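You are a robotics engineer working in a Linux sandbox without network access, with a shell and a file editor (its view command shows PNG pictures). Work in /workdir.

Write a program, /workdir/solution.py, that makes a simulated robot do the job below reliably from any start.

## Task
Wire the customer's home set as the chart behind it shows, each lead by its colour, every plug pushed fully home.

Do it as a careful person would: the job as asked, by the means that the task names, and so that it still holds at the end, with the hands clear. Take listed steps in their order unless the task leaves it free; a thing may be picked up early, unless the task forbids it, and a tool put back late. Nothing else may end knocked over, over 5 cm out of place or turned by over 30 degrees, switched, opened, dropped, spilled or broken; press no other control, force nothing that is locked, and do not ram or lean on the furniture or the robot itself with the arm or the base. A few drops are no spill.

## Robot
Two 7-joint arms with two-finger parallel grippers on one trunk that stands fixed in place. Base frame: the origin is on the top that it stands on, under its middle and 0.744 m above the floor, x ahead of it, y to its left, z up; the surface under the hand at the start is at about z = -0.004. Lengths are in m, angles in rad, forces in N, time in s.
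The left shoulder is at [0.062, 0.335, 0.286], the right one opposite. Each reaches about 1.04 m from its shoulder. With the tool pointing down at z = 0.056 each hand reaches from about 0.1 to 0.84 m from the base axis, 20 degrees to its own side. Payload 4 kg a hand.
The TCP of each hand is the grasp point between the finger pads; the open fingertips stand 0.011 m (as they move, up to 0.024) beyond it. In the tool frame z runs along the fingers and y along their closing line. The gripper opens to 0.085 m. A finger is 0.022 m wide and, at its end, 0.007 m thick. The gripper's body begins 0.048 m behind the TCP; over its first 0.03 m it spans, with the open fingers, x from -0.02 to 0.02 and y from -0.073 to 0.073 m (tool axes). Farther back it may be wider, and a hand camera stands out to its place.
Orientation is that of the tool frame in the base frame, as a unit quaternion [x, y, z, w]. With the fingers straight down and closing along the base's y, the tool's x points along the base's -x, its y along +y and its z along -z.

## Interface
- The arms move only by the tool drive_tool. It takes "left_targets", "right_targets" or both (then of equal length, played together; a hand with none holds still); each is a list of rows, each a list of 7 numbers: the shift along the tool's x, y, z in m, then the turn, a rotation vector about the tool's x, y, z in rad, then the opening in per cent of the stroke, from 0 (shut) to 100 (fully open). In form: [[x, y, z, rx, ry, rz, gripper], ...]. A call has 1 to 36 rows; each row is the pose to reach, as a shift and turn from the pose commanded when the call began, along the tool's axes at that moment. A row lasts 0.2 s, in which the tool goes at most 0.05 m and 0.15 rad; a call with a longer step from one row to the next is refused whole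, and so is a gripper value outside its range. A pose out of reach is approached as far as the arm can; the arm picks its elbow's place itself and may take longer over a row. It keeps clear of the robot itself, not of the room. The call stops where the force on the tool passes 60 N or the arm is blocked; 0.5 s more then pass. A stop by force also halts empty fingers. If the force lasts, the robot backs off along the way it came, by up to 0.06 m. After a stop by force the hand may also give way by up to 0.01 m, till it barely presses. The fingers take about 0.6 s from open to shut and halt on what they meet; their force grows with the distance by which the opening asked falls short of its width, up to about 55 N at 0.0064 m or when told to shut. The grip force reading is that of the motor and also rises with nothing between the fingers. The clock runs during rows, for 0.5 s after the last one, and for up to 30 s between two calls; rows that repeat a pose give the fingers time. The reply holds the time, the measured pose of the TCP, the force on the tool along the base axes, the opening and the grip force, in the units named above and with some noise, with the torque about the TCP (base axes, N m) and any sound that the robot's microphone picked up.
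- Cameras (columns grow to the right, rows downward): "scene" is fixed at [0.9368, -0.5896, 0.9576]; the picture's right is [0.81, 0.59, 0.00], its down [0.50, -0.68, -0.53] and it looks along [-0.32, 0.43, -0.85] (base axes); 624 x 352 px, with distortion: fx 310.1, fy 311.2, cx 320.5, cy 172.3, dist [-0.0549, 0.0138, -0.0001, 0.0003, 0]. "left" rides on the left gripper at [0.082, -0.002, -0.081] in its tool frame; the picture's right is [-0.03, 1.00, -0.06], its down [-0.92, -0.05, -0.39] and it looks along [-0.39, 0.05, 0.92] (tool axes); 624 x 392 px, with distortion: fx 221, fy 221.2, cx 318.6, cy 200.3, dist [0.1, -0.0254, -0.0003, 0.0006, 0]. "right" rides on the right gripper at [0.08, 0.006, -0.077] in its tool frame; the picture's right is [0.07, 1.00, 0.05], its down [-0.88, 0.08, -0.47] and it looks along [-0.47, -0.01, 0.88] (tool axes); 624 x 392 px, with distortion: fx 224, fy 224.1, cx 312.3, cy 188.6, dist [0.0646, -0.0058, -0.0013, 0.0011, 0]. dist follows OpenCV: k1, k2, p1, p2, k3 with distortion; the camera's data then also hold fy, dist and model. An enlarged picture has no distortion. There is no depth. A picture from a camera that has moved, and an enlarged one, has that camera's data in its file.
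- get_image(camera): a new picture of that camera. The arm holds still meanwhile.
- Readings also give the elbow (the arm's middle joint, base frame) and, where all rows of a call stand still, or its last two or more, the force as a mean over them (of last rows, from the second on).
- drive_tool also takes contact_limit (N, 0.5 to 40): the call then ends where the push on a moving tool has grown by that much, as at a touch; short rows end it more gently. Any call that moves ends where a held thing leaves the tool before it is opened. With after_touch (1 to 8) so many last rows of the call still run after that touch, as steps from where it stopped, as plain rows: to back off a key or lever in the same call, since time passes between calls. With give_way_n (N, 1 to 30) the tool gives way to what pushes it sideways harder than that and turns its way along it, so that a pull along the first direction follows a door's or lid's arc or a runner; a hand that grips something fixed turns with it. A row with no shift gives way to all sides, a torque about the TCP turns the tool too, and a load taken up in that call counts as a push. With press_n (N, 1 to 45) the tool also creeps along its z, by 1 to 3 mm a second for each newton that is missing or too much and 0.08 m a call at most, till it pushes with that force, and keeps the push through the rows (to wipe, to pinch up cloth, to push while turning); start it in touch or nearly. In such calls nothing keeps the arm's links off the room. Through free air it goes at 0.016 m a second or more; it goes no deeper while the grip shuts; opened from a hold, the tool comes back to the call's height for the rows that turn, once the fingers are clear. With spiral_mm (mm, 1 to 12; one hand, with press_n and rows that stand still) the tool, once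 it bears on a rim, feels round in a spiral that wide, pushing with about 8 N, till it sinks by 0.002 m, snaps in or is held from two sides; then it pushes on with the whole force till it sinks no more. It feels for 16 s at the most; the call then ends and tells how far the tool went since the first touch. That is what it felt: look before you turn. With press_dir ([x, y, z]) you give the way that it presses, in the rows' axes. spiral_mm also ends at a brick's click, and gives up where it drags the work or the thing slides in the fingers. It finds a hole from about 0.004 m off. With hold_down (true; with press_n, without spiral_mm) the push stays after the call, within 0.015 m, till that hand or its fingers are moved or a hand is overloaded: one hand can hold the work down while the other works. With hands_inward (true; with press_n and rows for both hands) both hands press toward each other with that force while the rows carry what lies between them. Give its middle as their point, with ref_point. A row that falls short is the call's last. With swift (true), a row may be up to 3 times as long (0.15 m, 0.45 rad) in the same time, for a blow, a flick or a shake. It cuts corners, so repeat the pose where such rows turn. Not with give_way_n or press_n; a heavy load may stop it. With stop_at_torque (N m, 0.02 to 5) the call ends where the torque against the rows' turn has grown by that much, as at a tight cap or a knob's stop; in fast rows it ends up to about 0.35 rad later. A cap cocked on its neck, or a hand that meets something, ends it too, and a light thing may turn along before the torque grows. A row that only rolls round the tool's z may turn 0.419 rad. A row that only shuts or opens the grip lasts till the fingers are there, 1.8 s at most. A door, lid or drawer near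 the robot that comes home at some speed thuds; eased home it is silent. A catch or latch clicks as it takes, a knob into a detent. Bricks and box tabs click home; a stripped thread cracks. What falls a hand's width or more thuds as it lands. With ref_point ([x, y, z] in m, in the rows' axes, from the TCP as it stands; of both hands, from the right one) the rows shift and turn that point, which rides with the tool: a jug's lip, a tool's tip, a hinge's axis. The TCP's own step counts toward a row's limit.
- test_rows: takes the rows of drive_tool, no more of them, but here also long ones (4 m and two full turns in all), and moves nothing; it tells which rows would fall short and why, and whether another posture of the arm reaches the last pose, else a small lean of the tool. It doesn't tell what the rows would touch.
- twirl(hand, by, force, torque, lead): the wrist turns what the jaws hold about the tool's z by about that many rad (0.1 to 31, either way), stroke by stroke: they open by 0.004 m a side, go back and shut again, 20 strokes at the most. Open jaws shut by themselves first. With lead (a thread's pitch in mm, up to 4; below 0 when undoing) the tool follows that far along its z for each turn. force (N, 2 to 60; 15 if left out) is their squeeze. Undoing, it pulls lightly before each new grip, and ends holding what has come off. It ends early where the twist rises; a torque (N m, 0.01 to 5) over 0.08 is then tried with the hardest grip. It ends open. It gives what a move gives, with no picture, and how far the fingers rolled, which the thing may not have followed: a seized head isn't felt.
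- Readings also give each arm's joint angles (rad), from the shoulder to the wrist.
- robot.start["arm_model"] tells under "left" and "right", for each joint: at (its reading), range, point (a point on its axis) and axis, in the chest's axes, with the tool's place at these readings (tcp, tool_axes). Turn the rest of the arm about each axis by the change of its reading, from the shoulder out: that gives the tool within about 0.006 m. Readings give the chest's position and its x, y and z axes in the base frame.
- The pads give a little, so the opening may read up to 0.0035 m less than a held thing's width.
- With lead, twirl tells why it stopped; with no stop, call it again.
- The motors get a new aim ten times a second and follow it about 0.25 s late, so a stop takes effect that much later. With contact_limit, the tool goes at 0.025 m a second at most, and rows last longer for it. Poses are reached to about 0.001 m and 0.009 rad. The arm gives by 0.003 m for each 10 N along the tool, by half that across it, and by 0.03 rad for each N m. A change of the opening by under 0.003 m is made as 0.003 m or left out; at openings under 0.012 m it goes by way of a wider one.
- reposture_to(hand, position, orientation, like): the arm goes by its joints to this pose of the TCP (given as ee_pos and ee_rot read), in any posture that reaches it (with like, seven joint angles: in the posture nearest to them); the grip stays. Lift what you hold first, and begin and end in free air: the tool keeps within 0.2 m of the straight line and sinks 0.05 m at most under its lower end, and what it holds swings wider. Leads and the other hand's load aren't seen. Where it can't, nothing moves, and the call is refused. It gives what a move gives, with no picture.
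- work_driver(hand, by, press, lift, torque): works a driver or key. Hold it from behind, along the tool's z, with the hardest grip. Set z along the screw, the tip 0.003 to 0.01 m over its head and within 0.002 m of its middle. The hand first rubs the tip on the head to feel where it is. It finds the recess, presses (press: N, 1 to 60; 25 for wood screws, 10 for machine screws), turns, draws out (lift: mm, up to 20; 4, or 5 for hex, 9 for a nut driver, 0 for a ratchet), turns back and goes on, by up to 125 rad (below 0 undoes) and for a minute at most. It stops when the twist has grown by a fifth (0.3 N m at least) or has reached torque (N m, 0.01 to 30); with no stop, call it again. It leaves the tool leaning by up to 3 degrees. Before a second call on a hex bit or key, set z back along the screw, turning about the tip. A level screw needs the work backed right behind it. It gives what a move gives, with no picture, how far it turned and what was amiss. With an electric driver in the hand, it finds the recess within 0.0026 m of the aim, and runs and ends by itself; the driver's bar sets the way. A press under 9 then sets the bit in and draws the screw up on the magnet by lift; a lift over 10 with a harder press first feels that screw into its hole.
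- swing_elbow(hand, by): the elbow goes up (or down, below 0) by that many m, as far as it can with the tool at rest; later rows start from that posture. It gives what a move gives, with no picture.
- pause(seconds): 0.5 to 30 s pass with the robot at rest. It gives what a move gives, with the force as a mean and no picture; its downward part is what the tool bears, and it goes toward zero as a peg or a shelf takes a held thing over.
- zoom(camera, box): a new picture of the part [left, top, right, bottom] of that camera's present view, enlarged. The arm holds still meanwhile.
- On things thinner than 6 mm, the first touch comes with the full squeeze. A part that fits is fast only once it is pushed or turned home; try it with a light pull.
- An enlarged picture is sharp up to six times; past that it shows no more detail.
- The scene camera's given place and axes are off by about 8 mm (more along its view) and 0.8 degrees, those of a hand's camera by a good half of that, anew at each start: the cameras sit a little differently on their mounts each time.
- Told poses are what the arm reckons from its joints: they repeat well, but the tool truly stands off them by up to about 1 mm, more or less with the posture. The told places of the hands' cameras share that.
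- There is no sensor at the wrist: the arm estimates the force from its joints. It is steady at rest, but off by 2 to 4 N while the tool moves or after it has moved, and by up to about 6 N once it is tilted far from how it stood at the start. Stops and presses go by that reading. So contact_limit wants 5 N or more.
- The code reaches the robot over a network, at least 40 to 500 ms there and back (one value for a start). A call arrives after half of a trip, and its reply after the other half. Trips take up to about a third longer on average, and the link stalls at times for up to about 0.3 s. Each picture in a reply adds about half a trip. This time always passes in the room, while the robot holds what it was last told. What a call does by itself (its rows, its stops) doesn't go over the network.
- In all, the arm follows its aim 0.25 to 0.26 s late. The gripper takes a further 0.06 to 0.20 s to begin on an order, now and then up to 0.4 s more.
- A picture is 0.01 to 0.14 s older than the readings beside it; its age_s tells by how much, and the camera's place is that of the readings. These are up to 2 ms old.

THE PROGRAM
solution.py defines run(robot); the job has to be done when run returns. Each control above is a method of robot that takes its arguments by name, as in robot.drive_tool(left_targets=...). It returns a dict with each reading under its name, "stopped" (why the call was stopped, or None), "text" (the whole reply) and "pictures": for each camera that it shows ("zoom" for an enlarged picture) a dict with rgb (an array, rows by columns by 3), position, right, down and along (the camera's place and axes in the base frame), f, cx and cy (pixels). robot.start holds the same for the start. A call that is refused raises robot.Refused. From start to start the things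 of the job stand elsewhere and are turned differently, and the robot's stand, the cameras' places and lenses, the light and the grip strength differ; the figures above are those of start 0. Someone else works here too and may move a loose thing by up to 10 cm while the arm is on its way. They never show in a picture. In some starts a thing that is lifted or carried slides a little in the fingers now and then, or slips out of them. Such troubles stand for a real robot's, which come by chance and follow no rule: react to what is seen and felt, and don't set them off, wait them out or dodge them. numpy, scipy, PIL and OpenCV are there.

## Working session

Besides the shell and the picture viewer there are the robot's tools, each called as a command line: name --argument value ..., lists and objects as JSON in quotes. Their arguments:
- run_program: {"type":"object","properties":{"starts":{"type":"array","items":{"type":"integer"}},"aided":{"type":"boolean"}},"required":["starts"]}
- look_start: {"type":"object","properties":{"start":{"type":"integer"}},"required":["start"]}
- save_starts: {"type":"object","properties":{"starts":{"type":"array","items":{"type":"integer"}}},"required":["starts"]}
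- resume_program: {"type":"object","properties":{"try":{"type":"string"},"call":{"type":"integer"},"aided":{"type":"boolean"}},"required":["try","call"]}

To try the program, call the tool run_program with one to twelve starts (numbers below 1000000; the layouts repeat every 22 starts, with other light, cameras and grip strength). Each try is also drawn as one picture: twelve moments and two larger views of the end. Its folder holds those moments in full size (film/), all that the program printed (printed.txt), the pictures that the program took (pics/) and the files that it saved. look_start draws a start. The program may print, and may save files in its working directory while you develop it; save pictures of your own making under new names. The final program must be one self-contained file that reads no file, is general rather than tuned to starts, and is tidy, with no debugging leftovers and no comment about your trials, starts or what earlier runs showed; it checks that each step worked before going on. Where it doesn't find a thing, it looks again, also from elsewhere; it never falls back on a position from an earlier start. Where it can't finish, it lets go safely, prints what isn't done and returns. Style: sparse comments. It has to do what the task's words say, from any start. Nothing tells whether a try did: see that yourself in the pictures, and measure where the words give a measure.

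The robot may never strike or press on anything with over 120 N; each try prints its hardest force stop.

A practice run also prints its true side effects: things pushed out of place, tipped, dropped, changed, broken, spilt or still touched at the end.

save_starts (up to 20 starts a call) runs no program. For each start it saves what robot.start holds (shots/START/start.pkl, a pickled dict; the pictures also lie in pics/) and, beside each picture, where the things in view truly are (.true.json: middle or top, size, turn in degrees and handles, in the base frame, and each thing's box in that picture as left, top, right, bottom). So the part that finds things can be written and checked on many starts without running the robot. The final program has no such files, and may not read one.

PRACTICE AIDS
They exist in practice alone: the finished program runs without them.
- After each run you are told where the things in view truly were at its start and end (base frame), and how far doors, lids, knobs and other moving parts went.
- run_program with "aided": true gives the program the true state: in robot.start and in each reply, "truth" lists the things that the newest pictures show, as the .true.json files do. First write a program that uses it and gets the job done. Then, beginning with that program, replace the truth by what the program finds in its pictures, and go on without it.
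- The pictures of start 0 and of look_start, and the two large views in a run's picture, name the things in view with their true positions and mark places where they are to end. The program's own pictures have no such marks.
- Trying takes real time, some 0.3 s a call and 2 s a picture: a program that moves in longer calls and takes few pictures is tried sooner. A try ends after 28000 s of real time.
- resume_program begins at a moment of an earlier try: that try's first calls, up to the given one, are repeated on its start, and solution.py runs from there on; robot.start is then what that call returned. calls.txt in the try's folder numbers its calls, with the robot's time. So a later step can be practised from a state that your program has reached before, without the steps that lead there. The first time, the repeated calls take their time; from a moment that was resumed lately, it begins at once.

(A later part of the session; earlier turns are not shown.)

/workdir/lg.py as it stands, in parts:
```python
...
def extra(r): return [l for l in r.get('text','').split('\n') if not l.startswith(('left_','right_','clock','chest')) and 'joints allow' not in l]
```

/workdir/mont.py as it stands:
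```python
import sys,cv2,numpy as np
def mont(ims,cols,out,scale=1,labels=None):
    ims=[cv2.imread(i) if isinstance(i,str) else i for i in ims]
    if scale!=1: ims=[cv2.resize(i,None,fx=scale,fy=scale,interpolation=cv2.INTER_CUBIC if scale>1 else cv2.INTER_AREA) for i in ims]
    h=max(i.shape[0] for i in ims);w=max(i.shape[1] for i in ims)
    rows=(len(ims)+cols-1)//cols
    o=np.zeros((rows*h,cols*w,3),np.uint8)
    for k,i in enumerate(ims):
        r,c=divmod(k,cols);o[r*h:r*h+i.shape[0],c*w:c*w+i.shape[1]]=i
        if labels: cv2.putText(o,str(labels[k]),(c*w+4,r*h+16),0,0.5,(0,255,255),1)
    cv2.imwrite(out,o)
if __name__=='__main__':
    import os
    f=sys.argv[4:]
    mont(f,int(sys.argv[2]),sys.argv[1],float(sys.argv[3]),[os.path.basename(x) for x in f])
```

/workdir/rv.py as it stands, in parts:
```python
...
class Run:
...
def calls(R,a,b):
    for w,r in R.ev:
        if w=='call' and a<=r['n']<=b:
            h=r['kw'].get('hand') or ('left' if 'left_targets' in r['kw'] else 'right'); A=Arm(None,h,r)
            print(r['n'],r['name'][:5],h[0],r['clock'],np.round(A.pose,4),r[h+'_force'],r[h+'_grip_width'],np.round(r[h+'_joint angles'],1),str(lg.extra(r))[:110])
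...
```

run_program --starts '[0,3,5,8,11,15,20,21]' --aided true

```text
start 0: the program ran to its end; ended at 126 s after 107 calls; force stops 1, the hardest at 60 N; side effects: none; picture: runs/018_start0/film.png
truly, at the start (base frame, m): green lead middle [0.75, -0.302, -0.002]; green plug middle [0.69, -0.408, 0.002], turned 142.0 degrees; green plug middle [0.666, -0.358, 0.002], turned 149.0 degrees; black lead middle [0.763, -0.53, -0.001]; black plug middle [0.698, -0.473, 0.002], turned 60.0 degrees; black plug middle [0.649, -0.501, 0.001], turned 59.0 degrees; red lead middle [0.736, -0.028, -0.002]; red plug middle [0.627, -0.074, 0.002], turned 93.0 degrees; red plug middle [0.629, -0.005, 0.002], turned 112.0 degrees; yellow lead middle [0.718, 0.171, -0.002]; yellow plug middle [0.666, 0.095, 0.002], turned 134.0 degrees; yellow plug middle [0.614, 0.119, 0.002], turned 82.0 degrees; blue lead middle [0.725, -0.206, -0.002]; blue plug middle [0.618, -0.261, 0.002], turned 108.0 degrees; blue plug middle [0.621, -0.186, 0.002], turned 82.0 degrees; white lead middle [0.671, 0.282, -0.002]
truly, at the end (base frame, m): green lead middle [0.75, -0.302, -0.002]; green plug middle [0.69, -0.408, 0.002], turned 142.0 degrees; green plug middle [0.666, -0.358, 0.002], turned 149.0 degrees; black lead middle [0.763, -0.53, -0.001]; black plug middle [0.698, -0.473, 0.002], turned 60.0 degrees; black plug middle [0.649, -0.501, 0.001], turned 59.0 degrees; red lead middle [0.736, -0.028, -0.002]; red plug middle [0.627, -0.074, 0.002], turned 93.0 degrees; red plug middle [0.629, -0.005, 0.002], turned 112.0 degrees; yellow lead middle [0.718, 0.171, -0.002]; yellow plug middle [0.666, 0.095, 0.002], turned 134.0 degrees; yellow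 plug middle [0.614, 0.119, 0.002], turned 82.0 degrees; blue lead middle [0.725, -0.206, -0.002]; blue plug middle [0.618, -0.261, 0.002], turned 108.0 degrees; blue plug middle [0.621, -0.186, 0.002], turned 82.0 degrees; white lead middle [0.671, 0.282, -0.002]
The set is not wired: the right arm was stopped: stopped in row 16 (right hand): the force on the tool passed its limit at 60 N (the readings are from after the stop); the commanded pose is now the measured one.

start 3: the program ran to its end; ended at 995 s after 595 calls; force stops 13, the hardest at 75 N; side effects: home yellow lead is still touched; picture: runs/018_start3/film.png
truly, at the start (base frame, m): green lead middle [0.776, -0.407, -0.007]; green plug middle [0.657, -0.386, -0.003], turned 74.0 degrees; green plug middle [0.689, -0.357, -0.003], turned 75.0 degrees; black lead middle [0.675, -0.607, -0.007]; black plug middle [0.591, -0.53, -0.003], turned 42.0 degrees; black plug middle [0.643, -0.5, -0.003], turned 15.0 degrees; red lead middle [0.783, -0.065, -0.005]; red plug middle [0.696, -0.116, -0.003], turned 94.0 degrees; red plug middle [0.654, -0.035, -0.003], turned 84.0 degrees; yellow lead middle [0.82, 0.013, -0.007]; yellow plug middle [0.709, 0.036, -0.003], turned 64.0 degrees; yellow plug middle [0.734, 0.086, -0.003], turned 64.0 degrees; blue lead middle [0.741, -0.305, -0.007]; blue plug middle [0.619, -0.239, -0.003], turned 54.0 degrees; blue plug middle [0.731, -0.201, -0.003], turned 50.0 degrees; white lead middle [0.848, 0.21, -0.007]
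truly, at the end (base frame, m): green lead middle [0.776, -0.407, -0.007]; green plug middle [0.657, -0.386, -0.003], turned 74.0 degrees; green plug middle [0.689, -0.357, -0.003], turned 75.0 degrees; black lead middle [0.695, -0.409, 0.0]; black plug middle [0.59, -0.518, -0.003], turned 122.0 degrees; black plug middle [0.596, -0.317, 0.022], turned 86.0 degrees; red lead middle [0.696, -0.151, 0.025]; red plug middle [0.598, -0.277, 0.023], turned 87.0 degrees; red plug middle [0.627, -0.005, 0.006], turned 55.0 degrees; yellow lead middle [0.654, -0.107, 0.042]; yellow plug middle [0.608, -0.157, 0.024], turned 82.0 degrees; yellow plug middle [0.626, 0.054, 0.024], turned 83.0 degrees; blue lead middle [0.709, -0.113, 0.012]; blue plug middle [0.612, -0.11, 0.024], turned 85.0 degrees; blue plug middle [0.616, -0.159, -0.003], turned 135.0 degrees; white lead middle [0.745, 0.148, 0.004]
Not done: the green plug is not home in socket 1.
Not done: the black plug is not home in socket 2.
Not done: the green plug is not home in socket 3.
Not done: the red plug is not home in socket 6.
Not done: the blue plug is not home in socket 9.

start 5: the program ran to its end; ended at 1689 s after 966 calls; force stops 0; side effects: none; picture: runs/018_start5/film.png
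truly, at the start (base frame, m): green lead middle [0.837, -0.163, -0.007]; green plug middle [0.725, -0.232, -0.003], turned 96.0 degrees; green plug middle [0.734, -0.076, -0.003], turned 74.0 degrees; black lead middle [0.758, -0.475, -0.007]; black plug middle [0.657, -0.447, -0.004], turned 63.0 degrees; black plug middle [0.659, -0.415, -0.004], turned 66.0 degrees; red lead middle [0.765, 0.064, -0.007]; red plug middle [0.647, 0.051, -0.003], turned 87.0 degrees; red plug middle [0.667, 0.081, -0.003], turned 93.0 degrees; yellow lead middle [0.793, 0.19, -0.007]; yellow plug middle [0.726, 0.13, -0.003], turned 91.0 degrees; yellow plug middle [0.651, 0.201, -0.003], turned 93.0 degrees; blue lead middle [0.736, -0.168, -0.007]; blue plug middle [0.613, -0.181, -0.003], turned 93.0 degrees; blue plug middle [0.661, -0.076, -0.003], turned 49.0 degrees; white lead middle [0.764, 0.32, -0.007]
truly, at the end (base frame, m): green lead middle [0.689, -0.336, 0.006]; green plug middle [0.585, -0.428, 0.022], turned 93.0 degrees; green plug middle [0.583, -0.254, 0.023], turned 92.0 degrees; black lead middle [0.693, -0.278, 0.004]; black plug middle [0.586, -0.334, 0.022], turned 91.0 degrees; black plug middle [0.585, -0.215, 0.022], turned 90.0 degrees; red lead middle [0.691, -0.099, -0.002]; red plug middle [0.594, -0.078, -0.003], turned 79.0 degrees; red plug middle [0.582, -0.098, 0.023], turned 92.0 degrees; yellow lead middle [0.681, 0.056, 0.007]; yellow plug middle [0.581, -0.052, 0.023], turned 93.0 degrees; yellow plug middle [0.579, 0.158, 0.023], turned 89.0 degrees; blue lead middle [0.688, 0.029, 0.005]; blue plug middle [0.581, -0.006, 0.022], turned 93.0 degrees; blue plug middle [0.58, 0.075, 0.023], turned 90.0 degrees; white lead middle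 [0.69, 0.259, 0.004]
Not done: the red plug is not home in socket 5.

start 8: the program ran to its end; ended at 1668 s after 899 calls; force stops 0; side effects: none; picture: runs/018_start8/film.png
truly, at the start (base frame, m): green lead middle [0.789, -0.405, -0.002]; green plug middle [0.666, -0.424, 0.002], turned 88.0 degrees; green plug middle [0.698, -0.357, 0.002], turned 64.0 degrees; black lead middle [0.807, -0.491, -0.002]; black plug middle [0.728, -0.514, 0.001], turned 70.0 degrees; black plug middle [0.673, -0.468, 0.001], turned 88.0 degrees; red lead middle [0.738, -0.081, -0.002]; red plug middle [0.63, -0.108, 0.002], turned 83.0 degrees; red plug middle [0.628, -0.028, 0.002], turned 68.0 degrees; yellow lead middle [0.795, 0.059, -0.001]; yellow plug middle [0.713, -0.019, 0.002], turned 120.0 degrees; yellow plug middle [0.685, 0.03, 0.002], turned 120.0 degrees; blue lead middle [0.756, -0.191, -0.002]; blue plug middle [0.655, -0.236, 0.002], turned 87.0 degrees; blue plug middle [0.638, -0.154, 0.002], turned 91.0 degrees; white lead middle [0.763, 0.124, -0.001]
truly, at the end (base frame, m): green lead middle [0.731, -0.455, 0.011]; green plug middle [0.628, -0.541, 0.028], turned 94.0 degrees; green plug middle [0.624, -0.368, 0.028], turned 94.0 degrees; black lead middle [0.734, -0.385, 0.009]; black plug middle [0.627, -0.448, 0.028], turned 92.0 degrees; black plug middle [0.625, -0.328, 0.028], turned 91.0 degrees; red lead middle [0.727, -0.228, 0.01]; red plug middle [0.622, -0.286, 0.028], turned 94.0 degrees; red plug middle [0.62, -0.212, 0.028], turned 94.0 degrees; yellow lead middle [0.717, -0.057, 0.012]; yellow plug middle [0.619, -0.165, 0.028], turned 93.0 degrees; yellow plug middle [0.614, 0.045, 0.029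], turned 94.0 degrees; blue lead middle [0.708, -0.117, 0.015]; blue plug middle [0.618, -0.119, 0.028], turned 91.0 degrees; blue plug middle [0.616, -0.039, 0.028], turned 90.0 degrees; white lead middle [0.722, 0.142, 0.01]

start 11: the program ran to its end; ended at 1848 s after 1003 calls; force stops 0; side effects: pressed on service screen with the arm or base; picture: runs/018_start11/film.png
truly, at the start (base frame, m): green lead middle [0.756, -0.45, -0.004]; green plug middle [0.637, -0.486, 0.0], turned 94.0 degrees; green plug middle [0.658, -0.381, 0.0], turned 68.0 degrees; black lead middle [0.715, -0.529, -0.004]; black plug middle [0.645, -0.574, -0.001], turned 87.0 degrees; black plug middle [0.576, -0.474, -0.001], turned 64.0 degrees; red lead middle [0.775, -0.146, -0.004]; red plug middle [0.681, -0.151, 0.0], turned 76.0 degrees; red plug middle [0.654, -0.115, 0.0], turned 95.0 degrees; yellow lead middle [0.878, -0.035, -0.004]; yellow plug middle [0.743, -0.042, 0.0], turned 90.0 degrees; yellow plug middle [0.799, -0.001, 0.0], turned 97.0 degrees; blue lead middle [0.719, -0.24, -0.003]; blue plug middle [0.624, -0.302, 0.0], turned 136.0 degrees; blue plug middle [0.644, -0.303, 0.0], turned 146.0 degrees; white lead middle [0.825, 0.225, -0.004]
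truly, at the end (base frame, m): green lead middle [0.662, -0.489, 0.007]; green plug middle [0.543, -0.558, 0.026], turned 82.0 degrees; green plug middle [0.575, -0.389, 0.026], turned 79.0 degrees; black lead middle [0.678, -0.432, 0.008]; black plug middle [0.562, -0.467, 0.026], turned 80.0 degrees; black plug middle [0.584, -0.35, 0.026], turned 76.0 degrees; red lead middle [0.724, -0.281, 0.021]; red plug middle [0.652, -0.27, 0.009], turned 116.0 degrees; red plug middle [0.604, -0.234, 0.026], turned 82.0 degrees; yellow lead middle [0.73, -0.086, 0.009]; yellow plug middle [0.613, -0.189, 0.026], turned 82.0 degrees; yellow plug middle [0.652, 0.018, 0.026], turned 82.0 degrees; blue lead middle [0.701, -0.286, 0.016]; blue plug middle [0.621, -0.144, 0.026], turned 78.0 degrees; blue plug middle [0.634, -0.429, 0.005], turned -46.0 degrees; white lead middle [0.764, 0.065, 0.012]
Not done: the red plug is not home in socket 5.
Not done: the blue plug is not home in socket 9.

start 15: the program ran to its end; ended at 1819 s after 1017 calls; force stops 0; side effects: none; picture: runs/018_start15/film.png
truly, at the start (base frame, m): green lead middle [0.773, -0.524, -0.006]; green plug middle [0.664, -0.461, -0.004], turned 52.0 degrees; green plug middle [0.726, -0.433, -0.003], turned 48.0 degrees; black lead middle [0.707, -0.598, -0.005]; black plug middle [0.587, -0.655, -0.004], turned 110.0 degrees; black plug middle [0.615, -0.568, -0.004], turned 110.0 degrees; red lead middle [0.775, -0.302, -0.008]; red plug middle [0.681, -0.222, -0.004], turned 18.0 degrees; red plug middle [0.802, -0.175, -0.004], turned 6.0 degrees; yellow lead middle [0.853, -0.116, -0.006]; yellow plug middle [0.743, -0.072, -0.004], turned 56.0 degrees;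 yellow plug middle [0.784, -0.036, -0.004], turned 58.0 degrees; blue lead middle [0.742, -0.411, -0.008]; blue plug middle [0.63, -0.397, -0.004], turned 69.0 degrees; blue plug middle [0.65, -0.345, -0.004], turned 69.0 degrees; white lead middle [0.88, -0.033, -0.007]
truly, at the end (base frame, m): green lead middle [0.69, -0.497, 0.004]; green plug middle [0.591, -0.453, 0.023], turned 80.0 degrees; green plug middle [0.605, -0.566, -0.002], turned 125.0 degrees; black lead middle [0.697, -0.571, -0.004]; black plug middle [0.59, -0.654, -0.004], turned 119.0 degrees; black plug middle [0.599, -0.553, -0.004], turned 120.0 degrees; red lead middle [0.774, -0.316, -0.002]; red plug middle [0.604, -0.372, 0.022], turned 83.0 degrees; red plug middle [0.815, -0.154, -0.004], turned 23.0 degrees; yellow lead middle [0.737, -0.166, 0.01]; yellow plug middle [0.624, -0.253, 0.023], turned 80.0 degrees; yellow plug middle [0.658, -0.044, 0.023], turned 83.0 degrees; blue lead middle [0.745, -0.187, 0.005]; blue plug middle [0.632, -0.206, 0.023], turned 83.0 degrees; blue plug middle [0.645, -0.127, 0.023], turned 79.0 degrees; white lead middle [0.792, 0.038, -0.001]
Not done: the green plug is not home in socket 1.
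Not done: the black plug is not home in socket 2.
Not done: the black plug is not home in socket 4.
Not done: the red plug is not home in socket 6.
Not done: the white plug is not home in socket 11.

start 20: the program ran to its end; ended at 1578 s after 899 calls; force stops 0; side effects: none; picture: runs/018_start20/film.png
truly, at the start (base frame, m): green lead middle [0.917, -0.271, -0.009]; green plug middle [0.809, -0.281, 0.001], turned 72.0 degrees; green plug middle [0.815, -0.225, 0.001], turned 95.0 degrees; black lead middle [0.74, -0.415, -0.003]; black plug middle [0.632, -0.491, 0.001], turned 114.0 degrees; black plug middle [0.635, -0.384, 0.001], turned 101.0 degrees; red lead middle [0.743, -0.06, -0.003]; red plug middle [0.649, -0.026, 0.001], turned 41.0 degrees; red plug middle [0.658, 0.03, 0.001], turned 52.0 degrees; yellow lead middle [0.754, 0.14, -0.003]; yellow plug middle [0.64, 0.114, 0.001], turned 95.0 degrees; yellow plug middle [0.654, 0.171, 0.001], turned 68.0 degrees; blue lead middle [0.745, -0.188, -0.003]; blue plug middle [0.671, -0.24, 0.001], turned 49.0 degrees; blue plug middle [0.631, -0.175, 0.001], turned 78.0 degrees; white lead middle [0.773, 0.256, -0.002]
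truly, at the end (base frame, m): green lead middle [0.717, -0.366, 0.01]; green plug middle [0.618, -0.456, 0.028], turned 91.0 degrees; green plug middle [0.608, -0.282, 0.027], turned 94.0 degrees; black lead middle [0.711, -0.33, 0.004]; black plug middle [0.626, -0.465, 0.002], turned 143.0 degrees; black plug middle [0.607, -0.241, 0.027], turned 95.0 degrees; red lead middle [0.702, -0.079, 0.006]; red plug middle [0.614, -0.057, 0.001], turned 65.0 degrees; red plug middle [0.599, -0.125, 0.027], turned 96.0 degrees; yellow lead middle [0.689, 0.026, 0.012]; yellow plug middle [0.596, -0.079, 0.027], turned 96.0 degrees; yellow plug middle [0.583, 0.131, 0.027], turned 92.0 degrees; blue lead middle [0.684, 0.053, 0.009]; blue plug middle [0.593, -0.033, 0.027], turned 96.0 degrees; blue plug middle [0.588, 0.048, 0.027], turned 95.0 degrees; white lead middle [0.673, 0.232, 0.011]
Not done: the black plug is not home in socket 2.
Not done: the red plug is not home in socket 5.

start 21: the program ran to its end; ended at 1564 s after 897 calls; force stops 0; side effects: none; picture: runs/018_start21/film.png
truly, at the start (base frame, m): green lead middle [0.779, -0.418, -0.006]; green plug middle [0.755, -0.545, -0.002], turned 156.0 degrees; green plug middle [0.641, -0.419, -0.002], turned 101.0 degrees; black lead middle [0.669, -0.637, -0.006]; black plug middle [0.558, -0.572, -0.002], turned 53.0 degrees; black plug middle [0.605, -0.58, -0.002], turned 75.0 degrees; red lead middle [0.858, -0.276, -0.005]; red plug middle [0.72, -0.299, -0.002], turned 93.0 degrees; red plug middle [0.783, -0.233, -0.001], turned 97.0 degrees; yellow lead middle [0.784, -0.121, -0.006]; yellow plug middle [0.668, -0.045, -0.002], turned 45.0 degrees; yellow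 plug middle [0.774, -0.02, -0.002], turned 34.0 degrees; blue lead middle [0.767, -0.23, -0.006]; blue plug middle [0.655, -0.253, -0.002], turned 87.0 degrees; blue plug middle [0.658, -0.197, -0.002], turned 87.0 degrees; white lead middle [0.819, 0.182, -0.006]
truly, at the end (base frame, m): green lead middle [0.719, -0.43, 0.001]; green plug middle [0.753, -0.551, -0.002], turned 173.0 degrees; green plug middle [0.572, -0.449, 0.025], turned 81.0 degrees; black lead middle [0.676, -0.486, 0.008]; black plug middle [0.558, -0.526, 0.026], turned 82.0 degrees; black plug middle [0.581, -0.41, 0.025], turned 79.0 degrees; red lead middle [0.689, -0.354, 0.009]; red plug middle [0.602, -0.296, 0.025], turned 81.0 degrees; red plug middle [0.587, -0.368, 0.025], turned 81.0 degrees; yellow lead middle [0.729, -0.169, 0.01]; yellow plug middle [0.611, -0.25, 0.025], turned 81.0 degrees; yellow plug middle [0.652, -0.043, 0.025], turned 81.0 degrees; blue lead middle [0.736, -0.182, 0.007]; blue plug middle [0.62, -0.203, 0.025], turned 81.0 degrees; blue plug middle [0.636, -0.124, 0.025], turned 80.0 degrees; white lead middle [0.775, 0.042, 0.006]
Not done: the green plug is not home in socket 1.
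```

```bash
cd /workdir; python3 rv.py 018_start3 018_start5 018_start8 018_start11 | cut -c1-230
```

```text
== 018_start3 L3 cpu [93] t [995.2] whi11:22 bla3:22 ND green  1. ND black  2. ND green  3. ND red  6. ND blue  9. 
0 n90 l white(186,678|12) s0.9>10 i0.9 z6 st20(123,679|2) c1.8 t0.55 w20.0
1 n122 r blue(139,339|-35) s0.8>8! i0.9 z6 st14(103,338|-7) c1.8 t0.45 w14.4
2 n152 l yellow(98,574|-21) s0.9>6 i0.9 z6 st14(43,540|-4) c1.6 t0.26 w14.4
3 n180 l yellow(118,627|-19) s0.9>9 i0.9 z6 SQ c0.1 t0.26 w14.4 P 5.7/8 3.7/14 3.6/25 -0.6/19* -0.8/29* seat0.8[0.1,0.5]
4 n219 l white(123,678|2) s1.0>10 i0.9 z6 SQ c0.1 t0.26 w20.0 P 6.3/8 4.8/13 3.9/21 -0.2/21* -0.5/27* seat1.1[1.3,0.4]
6 n293 r yellow(43,539|-8) s0.9>6 i1.0 z6 SQ c0.1 t0.21 w14.4 P 4.6/7 3.3/12 3.1/20 -0.3/20* -0.7/27* seat0.8[0.2,0.3]
7 n331 r red(95,422|9) s1.0>4 i1.0 z6 st14(123,289|1) c2.0 t0.25 w14.8
8 n357 r red(76,304|22) s0.9>4 i1.0 z9 SQ c0.0 t0.08 w14.4 P 6.2/5 3.0/10 2.3/20 0.5/-5* -0.3/18* seat0.9[-0.4,-0.1] LEANT
10 n438 r black(24,14|38) s0.7>1 i0.9 z6 !! there is no better place for it
11 n454 r blue(32,293|-31) s0.8>7 i0.9 z6 SQ c0.8 t0.00 w14.4 P 4.9/5 3.6/13 0.7/16* -0.4/-1* seat0.9[-0.9,0.2] LEANT
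12 n490 l red(24,493|-41) s0.9>5 i1.0 z6 st14(43,541|-8) c2.3 t0.15 w14.4
13 n517 l red(25,524|-19) s1.0>5 i1.0 z6 st14(43,557|-3) c1.7 t0.08 w14.4
14 n543 r blue(68,392|32) s0.7>8 i0.6 z6 st14(63,293|6) c1.9 t0.13 w14.4 LEANT !! the right arm was stopped: stopped in row 4 (right hand): th
== 018_start5 L5 cpu [150] t [1688.5] yel9:16 bla3:22 bla1:16 blu8:16 ND red  5. 
0 n90 l yellow(159,556|0) s0.9>6 i0.9 z6 st14(103,556|0) c1.7 t0.45 w14.4
1 n119 r green(165,350|-16) s0.8>2 i0.9 z6 st14(103,283|-3) c2.0 t0.55 w14.4
2 n150 l white(90,778|17) s1.0>11 i1.0 z6 SQ c0.1 t0.15 w20.0 P 7.2/9 6.6/12 5.0/15 4.9/24 4.1/28 3.7/25 3.2/29 seat0.6[3.1,0.5]
3 n185 AGAIN 11 w20.0 P 3.0/11 3.0/16 2.9/22 2.4/0 1.3/40 -1.0/0* -0.9/28* seat0.7[1.1,0.3] LEANT
4 n217 r green(155,194|3) s0.8>0! i0.8 z6 st14(103,128|0) c1.7 t0.35 w14.4
5 n252 r blue(93,350|-41) s0.9>8 i0.9 z6 st14(103,382|-8) c1.8 t0.35 w14.4
6 n282 l red(100,507|2) s0.9>5 i1.0 z6 SQ c0.1 t0.26 w14.4 P 5.9/8 4.3/15 3.9/22 0.2/23* 0.0/29* seat1.0[0.7,0.7] LEANT
7 n323 l red(79,467|-57) s0.9>4! i1.0 z6 st14(82,332|-11) c1.9 t0.35 w14.4
8 n353 r green(114,250|-9) s0.9>2 i0.9 z6 st14(63,166|-5) c1.7 t0.21 w14.4
9 n380 l blue(95,382|-41) s0.9>8 i0.9 z6 st14(62,464|-8) c2.1 t0.35 w14.4
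10 n409 r black(85,11|-24) s0.7>3 i0.7 z5 st4(103,44|-4) c2.3 t0.21 w6.7
12 n471 l white(77,671|14) s1.0>10 i1.0 z6 SQ c0.0 t0.08 w20.0 P 6.9/11 8.8/12 6.6/10 4.5/16 1.8/21 0.8/27* 0.6/26* seat1.1[1.4,0.4]
13 n517 r black(103,49|-16) s0.9>3 i0.8 z5 st11(43,49|-3) c1.9 t0.15 w11.2
16 n615 r green(103,125|-10) s0.9>0 i0.9 z6 st14(62,56|-10) c1.7 t0.15 w14.4
17 n641 l blue(60,459|-31) s0.9>8 i0.9 z6 st14(63,492|-6) c1.7 t0.15 w14.4
18 n668 l blue(64,481|-40) s0.9>8 i0.9 z6 st14(43,463|-7) c1.6 t0.15 w14.4
19 n694 l yellow(88,541|2) s0.9>6 i0.9 z6 SQ c0.1 t0.15 w14.4 P 4.5/10 1.2/11 1.1/23 -0.4/27* -0.4/26* seat0.9[-0.5,0.3] LEANT
20 n731 r green(64,166|22) s0.8>2 i0.9 z6 SQ c0.1 t0.08 w14.4 P 5.7/7 3.6/12 3.4/23 -0.4/23* -0.3/25* seat0.8[0.3,0.5]
21 n767 r green(57,66|11) s0.9>0 i0.9 z8 SQ c0.1 t0.08 w14.4 P 5.3/10 1.7/13 0.4/20* 0.2/22* seat0.9[0.7,0.2] LEANT
23 n838 r blue(84,259|52) s0.9>7 i0.9 z6 SQ c0.1 t0.15 w14.4 P 5.4/9 4.1/16 2.2/19 -0.0/25* -0.3/25* seat0.9[0.3,0.3]
24 n877 r red(26,350|-12) s0.9>4 i1.0 z6 !! the fingers cannot get at it
25 n893 r red(25,349|-11) s0.9>4 i1.0 z6 !! the fingers cannot get at it
26 n909 r red(26,350|-11) s0.9>4 i1.0 z6 !! the fingers cannot get at it
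27 n925 r red(25,349|-11) s1.0>4 i1.0 z6 !! the fingers cannot get at it
28 n941 r red(25,349|-11) s0.9>4 i1.0 z6 !! the fingers cannot get at it
29 n957 r red(26,349|-11) s1.0>4 i1.0 z6 !! the fingers cannot get at it
== 018_start8 L8 cpu [130] t [1667.8] whi10:22 whi11:22 blu8:16 blu7:22 bla1:16 gre2:22 
0 n89 r yellow(110,521|29) s0.8>6! i0.8 z6 st14(102,458|17) c1.7 t0.35 w14.7
1 n118 r green(88,182|-27) s0.9>2 i0.9 z6 st14(43,164|-5) c1.6 t0.08 w14.7
2 n146 r black(58,72|-2) s1.0>3 i0.8 z6 st11(83,206|0) c1.9 t0.08 w11.5
5 n245 r black(80,204|-4) s1.0>3 i0.9 z5 SQ c0.0 t0.08 w11.5 P 5.9/10 4.6/16 3.4/23 1.0/25 -0.7/27* -0.9/26* seat0.9[0.2,0.4]
6 n283 r black(99,27|42) s1.0>1! i1.0 z5 st11(63,46|8) c1.7 t0.35 w11.5
7 n309 r red(27,433|-7) s1.0>4 i1.0 z6 SQ c0.1 t0.00 w14.7 P 5.8/8 4.9/16 4.8/22 1.4/22 0.8/26 0.3/0 seat0.9[2.4,0.5]
8 n339 AGAIN 4 h0.92[-0.4,1.6] w14.7 P 2.3/8 2.5/15 2.5/22 0.8/25* 0.8/29* seat0.9[0.7,0.6]
9 n368 r red(26,514|-25) s1.0>5! i1.0 z6 st14(43,463|-5) c1.8 t0.08 w14.7
10 n397 r yellow(130,435|53) s0.7>6! i0.7 z11 st14(81,371|10) c1.9 t0.37 w14.7
11 n423 r red(37,462|-45) s0.9>5! i1.0 z6 st14(43,344|-9) c1.9 t0.00 w14.7
14 n520 r green(52,116|1) s0.9>0 i0.9 z6 SQ c0.0 t0.08 w14.7 P 5.9/8 4.8/13 4.3/20 2.2/23 1.0/36 -0.4/37* -0.1/31* seat0.8[0.3,0.9] LEANT
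16 n596 r green(26,159|-51) s0.9>2 i0.9 z6 !! there is no better place for it
17 n612 r red(26,347|16) s1.0>5 i1.0 z6 SQ c0.0 t0.00 w14.7 P 5.0/9 1.3/11 1.1/23 -0.4/24* -0.3/23* seat1.0[0.3,0.5]
18 n649 r yellow(100,386|53) s0.6>6 i0.6 z6 st3(43,372|10) c2.3 t0.25 w2.9
19 n675 l yellow(84,652|-54) s0.8>9 i0.7 z12 st14(60,596|-33) c2.1 t0.21 w14.7
20 n700 l yellow(58,594|-35) s0.7>9 i0.7 z6 st4(41,557|-20) c1.5 t0.26 w2.4
21 n727 r green(25,159|-51) s0.9>2 i0.9 z6 !! there is no better place for it
22 n742 r yellow(45,372|39) s0.8>6 i0.8 z6 SQ c0.7 t0.08 w14.7 P 4.7/8 1.5/12 1.2/22 -0.7/26* -0.6/25* seat0.8[0.0,0.4]
23 n779 l yellow(38,551|-34) s0.7>9 i0.6 z9 SQ c0.3 t0.15 w14.7 P 7.5/9 6.6/11 6.3/16 1.6/13 -0.5/26* -0.6/27* seat0.7[-1.0,0.4] LEANT
24 n820 r green(25,159|-51) s0.9>2 i0.9 z6 st14(63,173|-10) c1.7 t0.08 w14.7
26 n872 FINAL min0.66 gap-0.9,0.8
== 018_start11 L11 cpu [151] t [1847.5] bla1:22 gre0:16 gre2:22 ND red  5. ND blue  9. 
0 n92 l yellow(160,597|18) s0.7>9 i0.6 z6 st14(103,679|3) c2.3 t0.56 w14.3
1 n122 r black(113,3|-166) s0.8>1! i0.9 z6 st11(63,37|1) c1.6 t0.21 w11.6
2 n147 r green(93,90|15) s0.9>0 i0.8 z7 st14(63,-8|2) c1.7 t0.15 w14.3
3 n173 l white(84,738|23) s1.0>10 i0.7 z7 SQ c0.1 t0.21 w20.1 P 7.1/10 7.2/8 7.5/9 9.0/10 7.1/9 seat0.0[0.6,2.0] !! it does not enter the socket
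4 n226 r yellow(116,549|14) s0.8>6 i0.8 z6 st14(103,516|2) c1.8 t0.55 w14.3
5 n254 r green(90,190|-43) s0.8>2 i0.8 z6 st14(42,155|-8) c2.2 t0.15 w14.3
6 n280 r red(39,458|15) s0.9>5 i0.9 z6 SQ c0.0 t0.08 w14.3 P 5.1/9 2.6/14 2.3/22 -0.6/22* -0.5/23* seat0.8[0.5,0.7]
7 n321 r black(23,87|21) s1.0>3 i1.0 z6 SQ c0.1 t0.10 w11.6 P 5.7/9 4.2/16 1.1/19 -1.4/-1* -1.4/20* seat0.8[-0.6,0.1] LEANT
9 n396 r yellow(101,516|16) s0.8>6 i0.8 z6 st14(43,466|3) c1.7 t0.35 w14.3
10 n426 l white(49,636|6) s0.9>10 i0.9 z6 SQ c0.1 t0.15 w20.4 P 7.1/8 7.5/7 6.6/10 5.4/14 5.3/23 1.4/24* 1.3/26* seat1.0[1.1,0.6]
11 n470 l white(12,799|-14) s0.9>11 i1.0 z6 !! there is no better place for it
13 n525 r green(47,153|-32) s0.9>2 i0.9 z6 st14(82,168|-6) c2.0 t0.08 w14.3
14 n551 r green(78,168|-24) s0.9>2 i0.8 z6 st14(42,131|-15) c1.9 t0.15 w14.3
16 n615 l yellow(99,682|-43) s0.6>9 i0.6 z7 st14(42,679|-8) c2.0 t0.26 w14.3
17 n642 r blue(44,269|57) s0.8>7! i0.8 z6 st14(83,139|11) c2.5 t0.08 w14.3
18 n667 r red(65,407|-30) s0.8>4 i0.6 z7 st14(62,289|-5) c1.9 t0.15 h0.70[-2.0,-0.3] w12.2
19 n695 r red(68,318|12) s0.8>4 i0.8 z10 st14(62,284|6) c2.3 t0.15 w12.9 !! its lead is caught
20 n720 r blue(76,143|-32) s0.9>7 i0.9 z6 st4(43,57|-6) c2.1 t0.15 w7.5
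21 n749 r blue(43,53|6) s0.9>7 i0.9 z6 SQ c0.1 t0.00 w14.3 P 5.1/8 2.4/12 0.6/19* -0.4/20* seat0.8[-0.2,0.0] LEANT
22 n786 l white(13,799|-17) s0.9>11 i1.0 z6 !! there is no better place for it
23 n801 l yellow(40,679|-13) s0.6>9 i0.6 z7 SQ c0.6 t0.08 w14.3 P 5.4/8 3.8/14 2.6/0 2.3/0 2.2/0 -0.0/0 seat0.6[0.9,0.3] LEANT
24 n831 AGAIN 9 w14.3 P 0.9/11 -0.5/14* -0.4/17* seat0.6[-0.0,0.3] LEANT
25 n854 r yellow(46,480|37) s0.6>6 i0.6 z7 SQ c0.1 t0.15 w14.3 P 5.1/7 1.8/13 1.5/23 -0.3/25* -0.2/26* seat0.6[0.2,0.4]
26 n893 r blue(46,201|51) s0.8>8 i0.7 z7 st14(62,135|10) c2.2 t0.08 w12.9 !! its lead is caught
27 n918 l white(39,775|-39) s1.0>11 i1.0 z6 SQ c0.4 t0.08 w20.4 P 6.7/8 6.1/17 4.3/23 1.0/28 -2.6/0* -2.8/24* seat0.6[-0.2,-0.1] LEANT
28 n958 r red(65,312|16) s0.8>4 i0.8 z15 st14(62,278|8) c1.5 t0.08 w12.9 !! its lead is caught
29 n982 r blue(37,211|29) s0.9>8 i0.6 z7 st4(42,130|17) c1.6 t0.15 w2.7
```

```bash
cd /workdir && python3 - <<'E'
from rv import *
import glob,collections,re
cnt=collections.Counter()
for d in sorted(glob.glob('runs/018_*')):
    R=Run(d[5:])
    for w,r in R.ev:
        if w=='call':
            for l in lg.extra(r): cnt[re.sub(r'[-0-9.]+','#',l)[:230].replace('left','H').replace('right','H')]+=1
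for k,v in cnt.most_common(): print(v,k)
R=Run('018_start5'); calls(R,190,200); print(); calls(R,713,720)
E
```

```text
2881 stops so far: #
2752 hardest press of base, trunk or arm so far: # N
97 the H upper arm leant on something, up to # N
68 heard: snap
32 stopped in row # (H hand): the arm was blocked (upper arm on something outside); the commanded pose is now the measured one
29 stops so far: #, the hardest at # N
14 stopped in row # (H hand): the force on the tool passed its limit at # N (the readings are from after the stop); the commanded pose is now the measured one
12 stopped in row # (H hand): the force on the tool changed by as much as was asked; the commanded pose now lies on the row's line, as far along as the tool got
5 stopped in row # (H hand): the arm was blocked; the commanded pose is now the measured one
1 heard: pop
1 heard: thud
190 repos l 303.0 [ 0.586  0.305  0.1   -0.007 -0.078  0.012] [0.7, 0.8, 0.4] 0.0464 [ 0.6  0.8  0.9  1.6 -0.8  1.   0.6] []
191 repos l 304.4 [ 0.585  0.305  0.1   -0.007 -0.078  0.012] [0.5, -0.2, 0.1] 0.0464 [ 0.7  0.9  1.1  1.6 -0.9  1.1  0.7] []
193 drive l 307.0 [ 0.585  0.305  0.057 -0.002 -0.084  0.012] [-1.2, -1.1, 0.0] 0.0264 [ 0.6  1.   1.   1.7 -1.   1.   0.7] []
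194 drive l 309.6 [ 0.586  0.305  0.039  0.002 -0.08   0.006] [0.4, -0.8, 0.5] 0.0264 [ 0.6  1.   1.   1.7 -1.   1.   0.8] []
195 drive l 311.0 [ 0.587  0.305  0.039  0.002 -0.082  0.006] [0.8, -1.0, 1.2] 0.02 [ 0.6  1.   1.   1.7 -1.   1.   0.8] []
196 drive l 312.0 [ 0.587  0.305  0.039  0.002 -0.076  0.008] [-2.6, -1.5, 2.1] 0.02 [ 0.6  1.   1.   1.7 -1.   1.   0.8] []
197 drive l 313.8 [ 0.587  0.305  0.038  0.002 -0.06   0.006] [11.0, 1.4, 0.5] 0.02 [ 0.6  1.   1.   1.6 -1.   1.   0.7] []
198 drive l 315.6 [ 0.587  0.305  0.038  0.002 -0.032  0.008] [16.1, 2.3, 0.5] 0.02 [ 0.6  1.   1.   1.6 -1.   1.1  0.7] []
199 drive l 317.8 [0.588 0.305 0.037 0.008 0.    0.014] [22.5, -0.5, 1.4] 0.02 [ 0.6  1.   1.   1.6 -1.   1.1  0.7] []
200 drive l 321.9 [0.588 0.305 0.038 0.012 0.044 0.01 ] [-0.8, 1.5, 3.4] 0.02 [ 0.6  1.1  1.   1.5 -0.9  1.2  0.6] ['the left upper arm leant on something, up to 66 N', 'hardest press of base, trunk or arm so far: 66 N', 'sto

713 drive l 1267.1 [ 0.59  -0.052  0.043  0.007 -0.152  0.016] [6.0, -1.6, -0.1] 0.0144 [ 0.9  1.   0.5  1.2 -0.4  0.9 -0.4] ['hardest press of base, trunk or arm so far: 66 N', 'stops so far: 3']
714 drive l 1268.7 [ 0.589 -0.052  0.042  0.009 -0.136  0.022] [11.0, -1.7, 0.8] 0.0144 [ 0.9  1.   0.5  1.1 -0.4  1.  -0.4] ['hardest press of base, trunk or arm so far: 66 N', 'stops so far: 3']
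715 drive l 1270.5 [ 0.586 -0.052  0.042  0.012 -0.106  0.036] [11.2, 0.1, 0.7] 0.0144 [ 0.9  1.   0.5  1.1 -0.4  1.  -0.4] ['hardest press of base, trunk or arm so far: 66 N', 'stops so far: 3']
716 drive l 1272.7 [ 0.587 -0.052  0.042  0.016 -0.078  0.052] [23.3, -1.0, -2.1] 0.0144 [ 0.9  1.1  0.5  1.1 -0.4  1.1 -0.4] ['hardest press of base, trunk or arm so far: 66 N', 'stops so far: 3']
717 drive l 1277.9 [ 0.586 -0.052  0.042  0.017 -0.043  0.062] [27.8, -2.3, -2.1] 0.0144 [ 0.9  1.1  0.5  1.  -0.4  1.1 -0.5] ['heard: snap', 'hardest press of base, trunk or arm so far: 66 N', 'stops so far: 3']
718 drive l 1279.8 [ 0.586 -0.052  0.042  0.016 -0.005  0.068] [27.0, -1.7, -4.5] 0.0144 [ 0.8  1.1  0.5  1.  -0.5  1.2 -0.5] ['hardest press of base, trunk or arm so far: 66 N', 'stops so far: 3']
719 drive l 1282.0 [ 0.587 -0.052  0.043  0.021  0.021  0.064] [-0.1, 1.9, 2.0] 0.0147 [ 0.8  1.1  0.5  0.9 -0.5  1.2 -0.5] ['the left upper arm leant on something, up to 104 N', 'hardest press of base, trunk or arm so far: 102 N', 's
720 drive l 1283.4 [ 0.587 -0.052  0.043  0.017  0.017  0.074] [2.5, -0.9, 0.9] 0.0221 [ 0.8  1.1  0.5  0.9 -0.5  1.2 -0.5] ['the left upper arm leant on something, up to 8 N', 'hardest press of base, trunk or arm so far: 102 N', 'sto
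```

```bash
cd /workdir && python3 rv.py 018_start15 018_start20 018_start21 | grep -v "\* seat" | sed 's/ P .*seat/ P.. seat/' | cut -c1-150; python3 - <<'E'
from rv import *
R=Run('018_start0'); n=[r['n'] for w,r in R.ev if w=='call' and r['stopped']]; calls(R,n[0]-5,n[0]+1)
R=Run('018_start3'); calls(R,555,572)
E
```

```text
== 018_start15 L15 cpu [182] t [1819.3] gre2:16 yel6:22 ND green  1. ND black  2. ND black  4. ND red  6. ND white  11. 
0 n90 l white(160,726|-38) s1.0>11 i1.0 z6 st20(103,790|-7) c2.1 t0.55 w20.3
1 n122 r red(177,474|-75) s0.9>5 i0.9 z6 !! the fingers cannot get at it
2 n138 r green(143,214|-32) s0.9>2 i0.9 z6 st14(83,129|-6) c1.9 t0.45 w14.4
3 n169 l yellow(129,624|24) s0.9>9 i0.9 z6 st14(103,627|14) c2.4 t0.55 w14.8
4 n199 l white(104,793|-42) s1.1>11 i1.0 z6 st20(83,741|-8) c1.8 t0.35 w20.3
5 n229 r yellow(105,576|3) s0.9>6 i0.9 z6 st14(83,542|0) c1.7 t0.45 w14.4
7 n293 r green(31,130|31) s0.9>0! i0.9 z8 st14(41,18|26) c1.5 t0.00 w14.4
10 n398 r blue(44,255|53) s0.8>7! i0.9 z6 st14(43,290|10) c1.6 t0.00 w14.4
11 n424 r red(63,414|-61) s1.0>4 i1.0 z6 st14(83,278|-12) c1.7 t0.15 w14.4
12 n450 r blue(100,226|69) s0.9>7 i0.9 z7 st14(83,329|13) c1.7 t0.15 w14.8
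13 n476 r red(182,489|-59) s0.9>5! i0.9 z6 st14(123,419|-11) c2.8 t0.68 w14.1 !! the right arm was stopped: stopped in row 1 (right hand): th
14 n510 r red(183,505|-51) s0.9>5 i0.9 z6 st14(123,418|-10) c3.4 t0.69 !! the right arm has no room there
17 n609 l white(31,684|-45) s1.0>10! i1.0 z6 st3(43,782|-9) c2.1 t0.15 w0.0 !! the fingers closed to 0.0000 m
18 n631 l yellow(56,644|-36) s0.9>9 i0.9 z6 st3(63,576|-7) c2.3 t0.45 w5.1
19 n661 l white(33,621|-46) s1.1>10 i1.0 z7 st20(63,635|-9) c2.7 t0.25 w30.4
20 n688 l yellow(139,656|-80) s0.9>9 i0.7 z8 st14(101,787|-16) c2.7 t0.55 w14.8 !! the left arm was stopped: stopped in row 17 (left hand): the
21 n720 l yellow(100,710|-1) s0.9>9 i0.9 z6 st14(43,676|0) c2.0 t0.35 w14.8
22 n746 l white(59,633|-2) s1.0>10 i1.0 z6 st20(43,783|0) c1.7 t0.26 w20.3
24 n815 l white(40,765|-24) s0.9>10 i1.0 z10 st3(62,679|-13) c2.6 t0.35 w1.1
25 n841 l white(61,679|-15) s0.9>10 i1.0 z7 SQ c0.1 t0.21 w20.3 P.. seat0.1[5.1,1.7] !! it does not enter the socket
26 n892 r red(95,295|14) s1.0>4 i1.0 z6 SQ c0.5 t0.15 w14.8 P.. seat1.0[3.1,0.4]
28 n951 r green(40,51|51) s0.9>0! i0.9 z7 st14(103,52|10) c2.7 t0.20 w0.0 !! the fingers closed to 0.0000 m
29 n975 l white(24,641|-1) s1.0>10 i1.1 z6 SQ c0.5 t0.21 w20.3 P.. seat0.0[5.0,0.9] !! it does not enter the socket
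== 018_start20 L20 cpu [153] t [1578.3] blu8:16 yel9:22 bla3:22 ND black  2. ND red  5. 
0 n87 r green(214,161|-21) s0.9>0 i0.8 z6 st14(122,141|-12) c2.4 t0.69 w14.5
1 n125 r green(210,229|-14) s0.9>2 i0.8 z6 st14(122,228|-2) c2.5 t0.69 w14.5
2 n158 l white(90,690|19) s1.1>11 i1.0 z6 st20(82,726|11) c1.9 t0.45 w20.0
3 n185 l white(118,680|31) s1.0>10! i1.0 z6 st20(63,681|6) c1.7 t0.35 w20.0
4 n219 l red(81,481|-41) s0.9>5 i0.9 z6 st14(42,479|-8) c2.0 t0.21 w14.5
6 n288 l yellow(80,612|-73) s0.8>9 i0.7 z6 st14(42,575|-14) c2.0 t0.21 w14.5
9 n386 l yellow(37,571|-45) s0.8>9 i0.7 z6 st14(41,598|-27) c1.8 t0.00 w14.5
10 n412 r black(23,-36|20) s0.9>1! i0.9 z6 !! there is no better place for it
17 n656 r black(40,408|130) s0.6>1 !! it is not where it seemed to be
18 n672 r black(31,-15|-115) s0.5>1 i0.4 z5 st11(74,68|-71) c2.6 t0.08 h0.42[1.3,-0.3] w14.5 !! its lead is caught
19 n697 r red(51,417|-49) s0.9>4! i0.9 z6 st14(63,463|-9) c3.2 t0.35 w7.2 !! its lead is caught
21 n759 r red(32,396|-27) s1.0>4 i0.8 z6 !! the fingers cannot get at it
22 n775 r black(5,-14|178) s0.5>1 !! it is not where it seemed to be
23 n791 r red(32,397|-27) s1.0>4 i0.8 z6 !! the fingers cannot get at it
24 n807 r black(5,-15|178) s0.5>1 !! it is not where it seemed to be
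25 n823 r black(17,-1|-170) s0.4>1 !! it is not where it seemed to be
26 n839 r black(166,102|-88) s0.4>1 !! it is not where it seemed to be
27 n857 r red(33,397|-26) s0.9>4 i0.8 z6 !! the fingers cannot get at it
28 n873 r black(4,397|-32) s0.4>1 !! it is not where it seemed to be
29 n890 r black(2,397|-29) s0.5>1 !! it is not where it seemed to be
== 018_start21 L21 cpu [125] t [1564.1] whi10:22 bla3:16 blu8:16 red4:22 yel6:22 ND green  1. 
0 n88 r red(179,426|19) s0.9>5 i1.0 z7 st14(103,294|3) c1.8 t0.55 w14.8
1 n120 r green(211,115|77) s0.7>0 i0.8 z6 !! the fingers cannot get at it
2 n140 l yellow(127,631|-44) s0.8>9! i0.8 z7 st14(123,680|-8) c2.2 t0.68 w14.8 !! the left arm has no room there
3 n167 r red(131,346|-13) s0.9>5 i0.9 z6 st14(43,328|-2) c1.8 t0.35 w14.8
5 n233 l white(25,785|-26) s1.0>11 i1.0 z6 st20(43,817|-5) c1.8 t0.08 w20.8
6 n261 l white(41,814|-32) s1.0>11 i0.9 z6 SQ c0.0 t0.08 w20.3 P.. seat0.7[2.1,0.3] LEANT
8 n315 l yellow(108,688|-27) s0.8>9! i0.8 z6 st14(83,684|-16) c1.8 t0.45 w14.8
9 n341 r green(76,216|21) s0.9>2 i0.8 z6 SQ c0.0 t0.08 w14.8 P.. seat0.7[3.7,0.2]
10 n372 AGAIN 2 w14.8 P.. seat0.7[2.1,0.7] LEANT
14 n496 r green(208,110|94) s0.8>0 i0.8 z6 !! the fingers cannot get at it
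20 n696 l yellow(83,630|-63) s0.8>9 i0.7 z6 st14(63,677|-12) c2.4 t0.35 w14.8
21 n724 l yellow(53,637|-13) s0.9>9 i0.7 z6 SQ c1.1 t0.26 w14.8 seat0.0[1.1,0.7] !! its lead is caught
23 n793 r green(209,110|94) s0.8>0 i0.8 z5 !! the fingers cannot get at it
24 n808 r green(208,109|94) s0.8>0 i0.8 z5 !! the fingers cannot get at it
25 n824 r green(209,110|94) s0.8>0 i0.8 z5 !! the fingers cannot get at it
26 n840 r green(209,110|94) s0.8>0 i0.7 z6 !! the fingers cannot get at it
27 n856 r green(209,110|94) s0.7>0 i0.7 z6 !! the fingers cannot get at it
28 n872 r green(209,110|94) s0.7>0 i0.8 z6 !! the fingers cannot get at it
29 n888 r green(209,110|94) s0.7>0 i0.7 z5 !! the fingers cannot get at it
101 repos l 110.8 [ 0.658 -0.075  0.094  0.009 -0.301  0.034] [-0.7, -0.7, 1.8] 0.0851 [ 0.8  1.   0.3  0.9 -0.1  1.  -0.6] []
102 drive l 112.1 [ 0.659 -0.132  0.095  0.017 -0.421  0.035] [-1.2, 0.0, 3.0] 0.0851 [ 0.9  1.1  0.4  0.9 -0.1  0.9 -0.8] []
104 drive l 116.6 [ 0.498  0.421  0.3    0.    -0.301  0.   ] [-0.1, -1.4, 0.4] 0.0851 [ 0.1  0.1  0.4  1.8 -0.2  0.9  0.4] []
105 repos r 118.6 [ 0.525 -0.42   0.3    0.004 -0.297 -0.002] [-0.4, -0.5, -1.9] 0.0851 [-0.2  0.2  0.   1.7 -0.1  1.   0.3] []
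106 drive r 122.3 [ 0.667 -0.637  0.121 -0.    -0.126  0.026] [0.8, 1.8, 1.1] 0.0851 [-0.5  1.   0.1  0.9 -0.1  1.2  0.6] ['stops so far: 1, the hardest at 60 N', 'stopped in row 16 (right hand): the force on the tool passed its lim
107 drive r 125.8 [ 0.527 -0.421  0.302  0.001 -0.301 -0.004] [1.0, 0.1, -2.9] 0.0851 [-0.2  0.2  0.   1.7 -0.1  1.   0.3] ['stops so far: 1, the hardest at 60 N']
555 drive r 935.8 [ 0.657 -0.146  0.034 -0.113 -0.062  0.475] [-1.6, 0.4, -0.7] 0.0208 [ 0.6  1.1  0.6  1.2 -0.5  1.   0.4] ['hardest press of base, trunk or arm so far: 77 N', 'stops so far: 3']
556 drive r 938.4 [ 0.656 -0.147  0.017 -0.117 -0.053  0.469] [-1.9, -1.9, 0.0] 0.0208 [ 0.6  1.1  0.6  1.2 -0.5  1.   0.4] ['hardest press of base, trunk or arm so far: 77 N', 'stops so far: 3']
557 drive r 939.9 [ 0.657 -0.147  0.017 -0.115 -0.054  0.467] [-1.5, -1.7, 1.3] 0.0144 [ 0.6  1.1  0.6  1.2 -0.5  1.   0.4] ['hardest press of base, trunk or arm so far: 77 N', 'stops so far: 3']
558 drive r 942.8 [ 0.657 -0.147  0.07  -0.115 -0.054  0.467] [0.1, 0.6, -0.1] 0.0144 [ 0.6  1.   0.7  1.1 -0.5  1.1  0.4] ['hardest press of base, trunk or arm so far: 77 N', 'stops so far: 3']
559 drive r 946.3 [ 0.646 -0.199  0.067 -0.117 -0.021  0.179] [-2.2, 5.4, -3.6] 0.0144 [ 0.6  1.   0.7  1.2 -0.5  1.1  0.2] ['hardest press of base, trunk or arm so far: 77 N', 'stops so far: 3', "stopped in row 6 (right hand): the fo
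560 drive r 949.4 [ 0.646 -0.201  0.019 -0.121 -0.021  0.179] [-1.4, 0.6, 0.8] 0.0144 [ 0.6  1.1  0.7  1.2 -0.5  1.   0.3] ['hardest press of base, trunk or arm so far: 77 N', 'stops so far: 3']
561 drive r 950.8 [ 0.646 -0.201  0.019 -0.121 -0.021  0.183] [0.0, 0.7, 0.0] 0.02 [ 0.6  1.1  0.7  1.2 -0.5  1.   0.3] ['hardest press of base, trunk or arm so far: 77 N', 'stops so far: 3']
562 drive r 952.6 [ 0.645 -0.196  0.078 -0.117 -0.021  0.183] [-0.6, 6.8, -10.3] 0.0204 [ 0.6  1.   0.7  1.2 -0.5  1.1  0.2] ['hardest press of base, trunk or arm so far: 77 N', 'stops so far: 3']
563 drive r 954.2 [ 0.64  -0.246  0.062 -0.012 -0.02   0.012] [1.4, 10.1, -8.4] 0.0852 [ 0.5  1.   0.8  1.3 -0.7  1.1  0.3] ['hardest press of base, trunk or arm so far: 77 N', 'stops so far: 4', 'stopped in row 6 (right hand): the ar
564 drive r 955.4 [ 0.638 -0.24   0.075 -0.02  -0.018  0.018] [6.8, 19.1, -26.9] 0.0852 [ 0.5  1.   0.8  1.3 -0.7  1.1  0.3] ['hardest press of base, trunk or arm so far: 77 N', 'stops so far: 4']
565 drive r 956.8 [ 0.645 -0.257  0.048  0.102 -0.006 -0.074] [-2.4, 14.4, -8.2] 0.0852 [ 0.5  1.   0.8  1.3 -0.8  1.1  0.4] ['hardest press of base, trunk or arm so far: 77 N', 'stops so far: 5', 'stopped in row 5 (right hand): the ar
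566 drive r 958.1 [ 0.641 -0.247  0.069  0.088  0.013 -0.062] [0.6, 23.1, -28.1] 0.0848 [ 0.5  1.   0.8  1.3 -0.8  1.2  0.4] ['hardest press of base, trunk or arm so far: 77 N', 'stops so far: 5']
567 drive r 959.5 [ 0.65  -0.26   0.043  0.165  0.011 -0.106] [-4.0, 16.8, -10.5] 0.0856 [ 0.4  1.1  0.8  1.3 -1.   1.2  0.4] ['the right upper arm leant on something, up to 20 N', 'hardest press of base, trunk or arm so far: 77 N', 'st
568 drive r 960.9 [ 0.644 -0.249  0.064  0.162  0.036 -0.098] [-1.7, 25.4, -27.0] 0.0848 [ 0.4  1.   0.8  1.3 -0.9  1.3  0.4] ['hardest press of base, trunk or arm so far: 77 N', 'stops so far: 6']
569 drive r 962.3 [ 0.647 -0.256  0.046  0.184  0.028 -0.111] [-2.1, 13.1, -9.2] 0.0852 [ 0.4  1.1  0.9  1.3 -1.   1.3  0.4] ['the right upper arm leant on something, up to 43 N', 'hardest press of base, trunk or arm so far: 77 N', 'st
570 drive r 963.7 [ 0.641 -0.249  0.064  0.171  0.053 -0.104] [0.6, 24.2, -26.1] 0.0848 [ 0.5  1.1  0.9  1.3 -1.   1.3  0.4] ['hardest press of base, trunk or arm so far: 77 N', 'stops so far: 7, the hardest at 72 N']
571 drive r 965.0 [ 0.644 -0.254  0.053  0.15   0.045 -0.092] [-0.2, 7.4, -5.0] 0.0852 [ 0.5  1.1  1.   1.3 -1.   1.3  0.4] ['the right upper arm leant on something, up to 55 N', 'hardest press of base, trunk or arm so far: 77 N', 'st
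572 drive r 966.3 [ 0.641 -0.247  0.071  0.151  0.059 -0.09 ] [1.8, 21.7, -26.1] 0.0848 [ 0.5  1.1  1.   1.2 -1.   1.4  0.4] ['the right upper arm leant on something, up to 9 N', 'hardest press of base, trunk or arm so far: 77 N', 'sto
```

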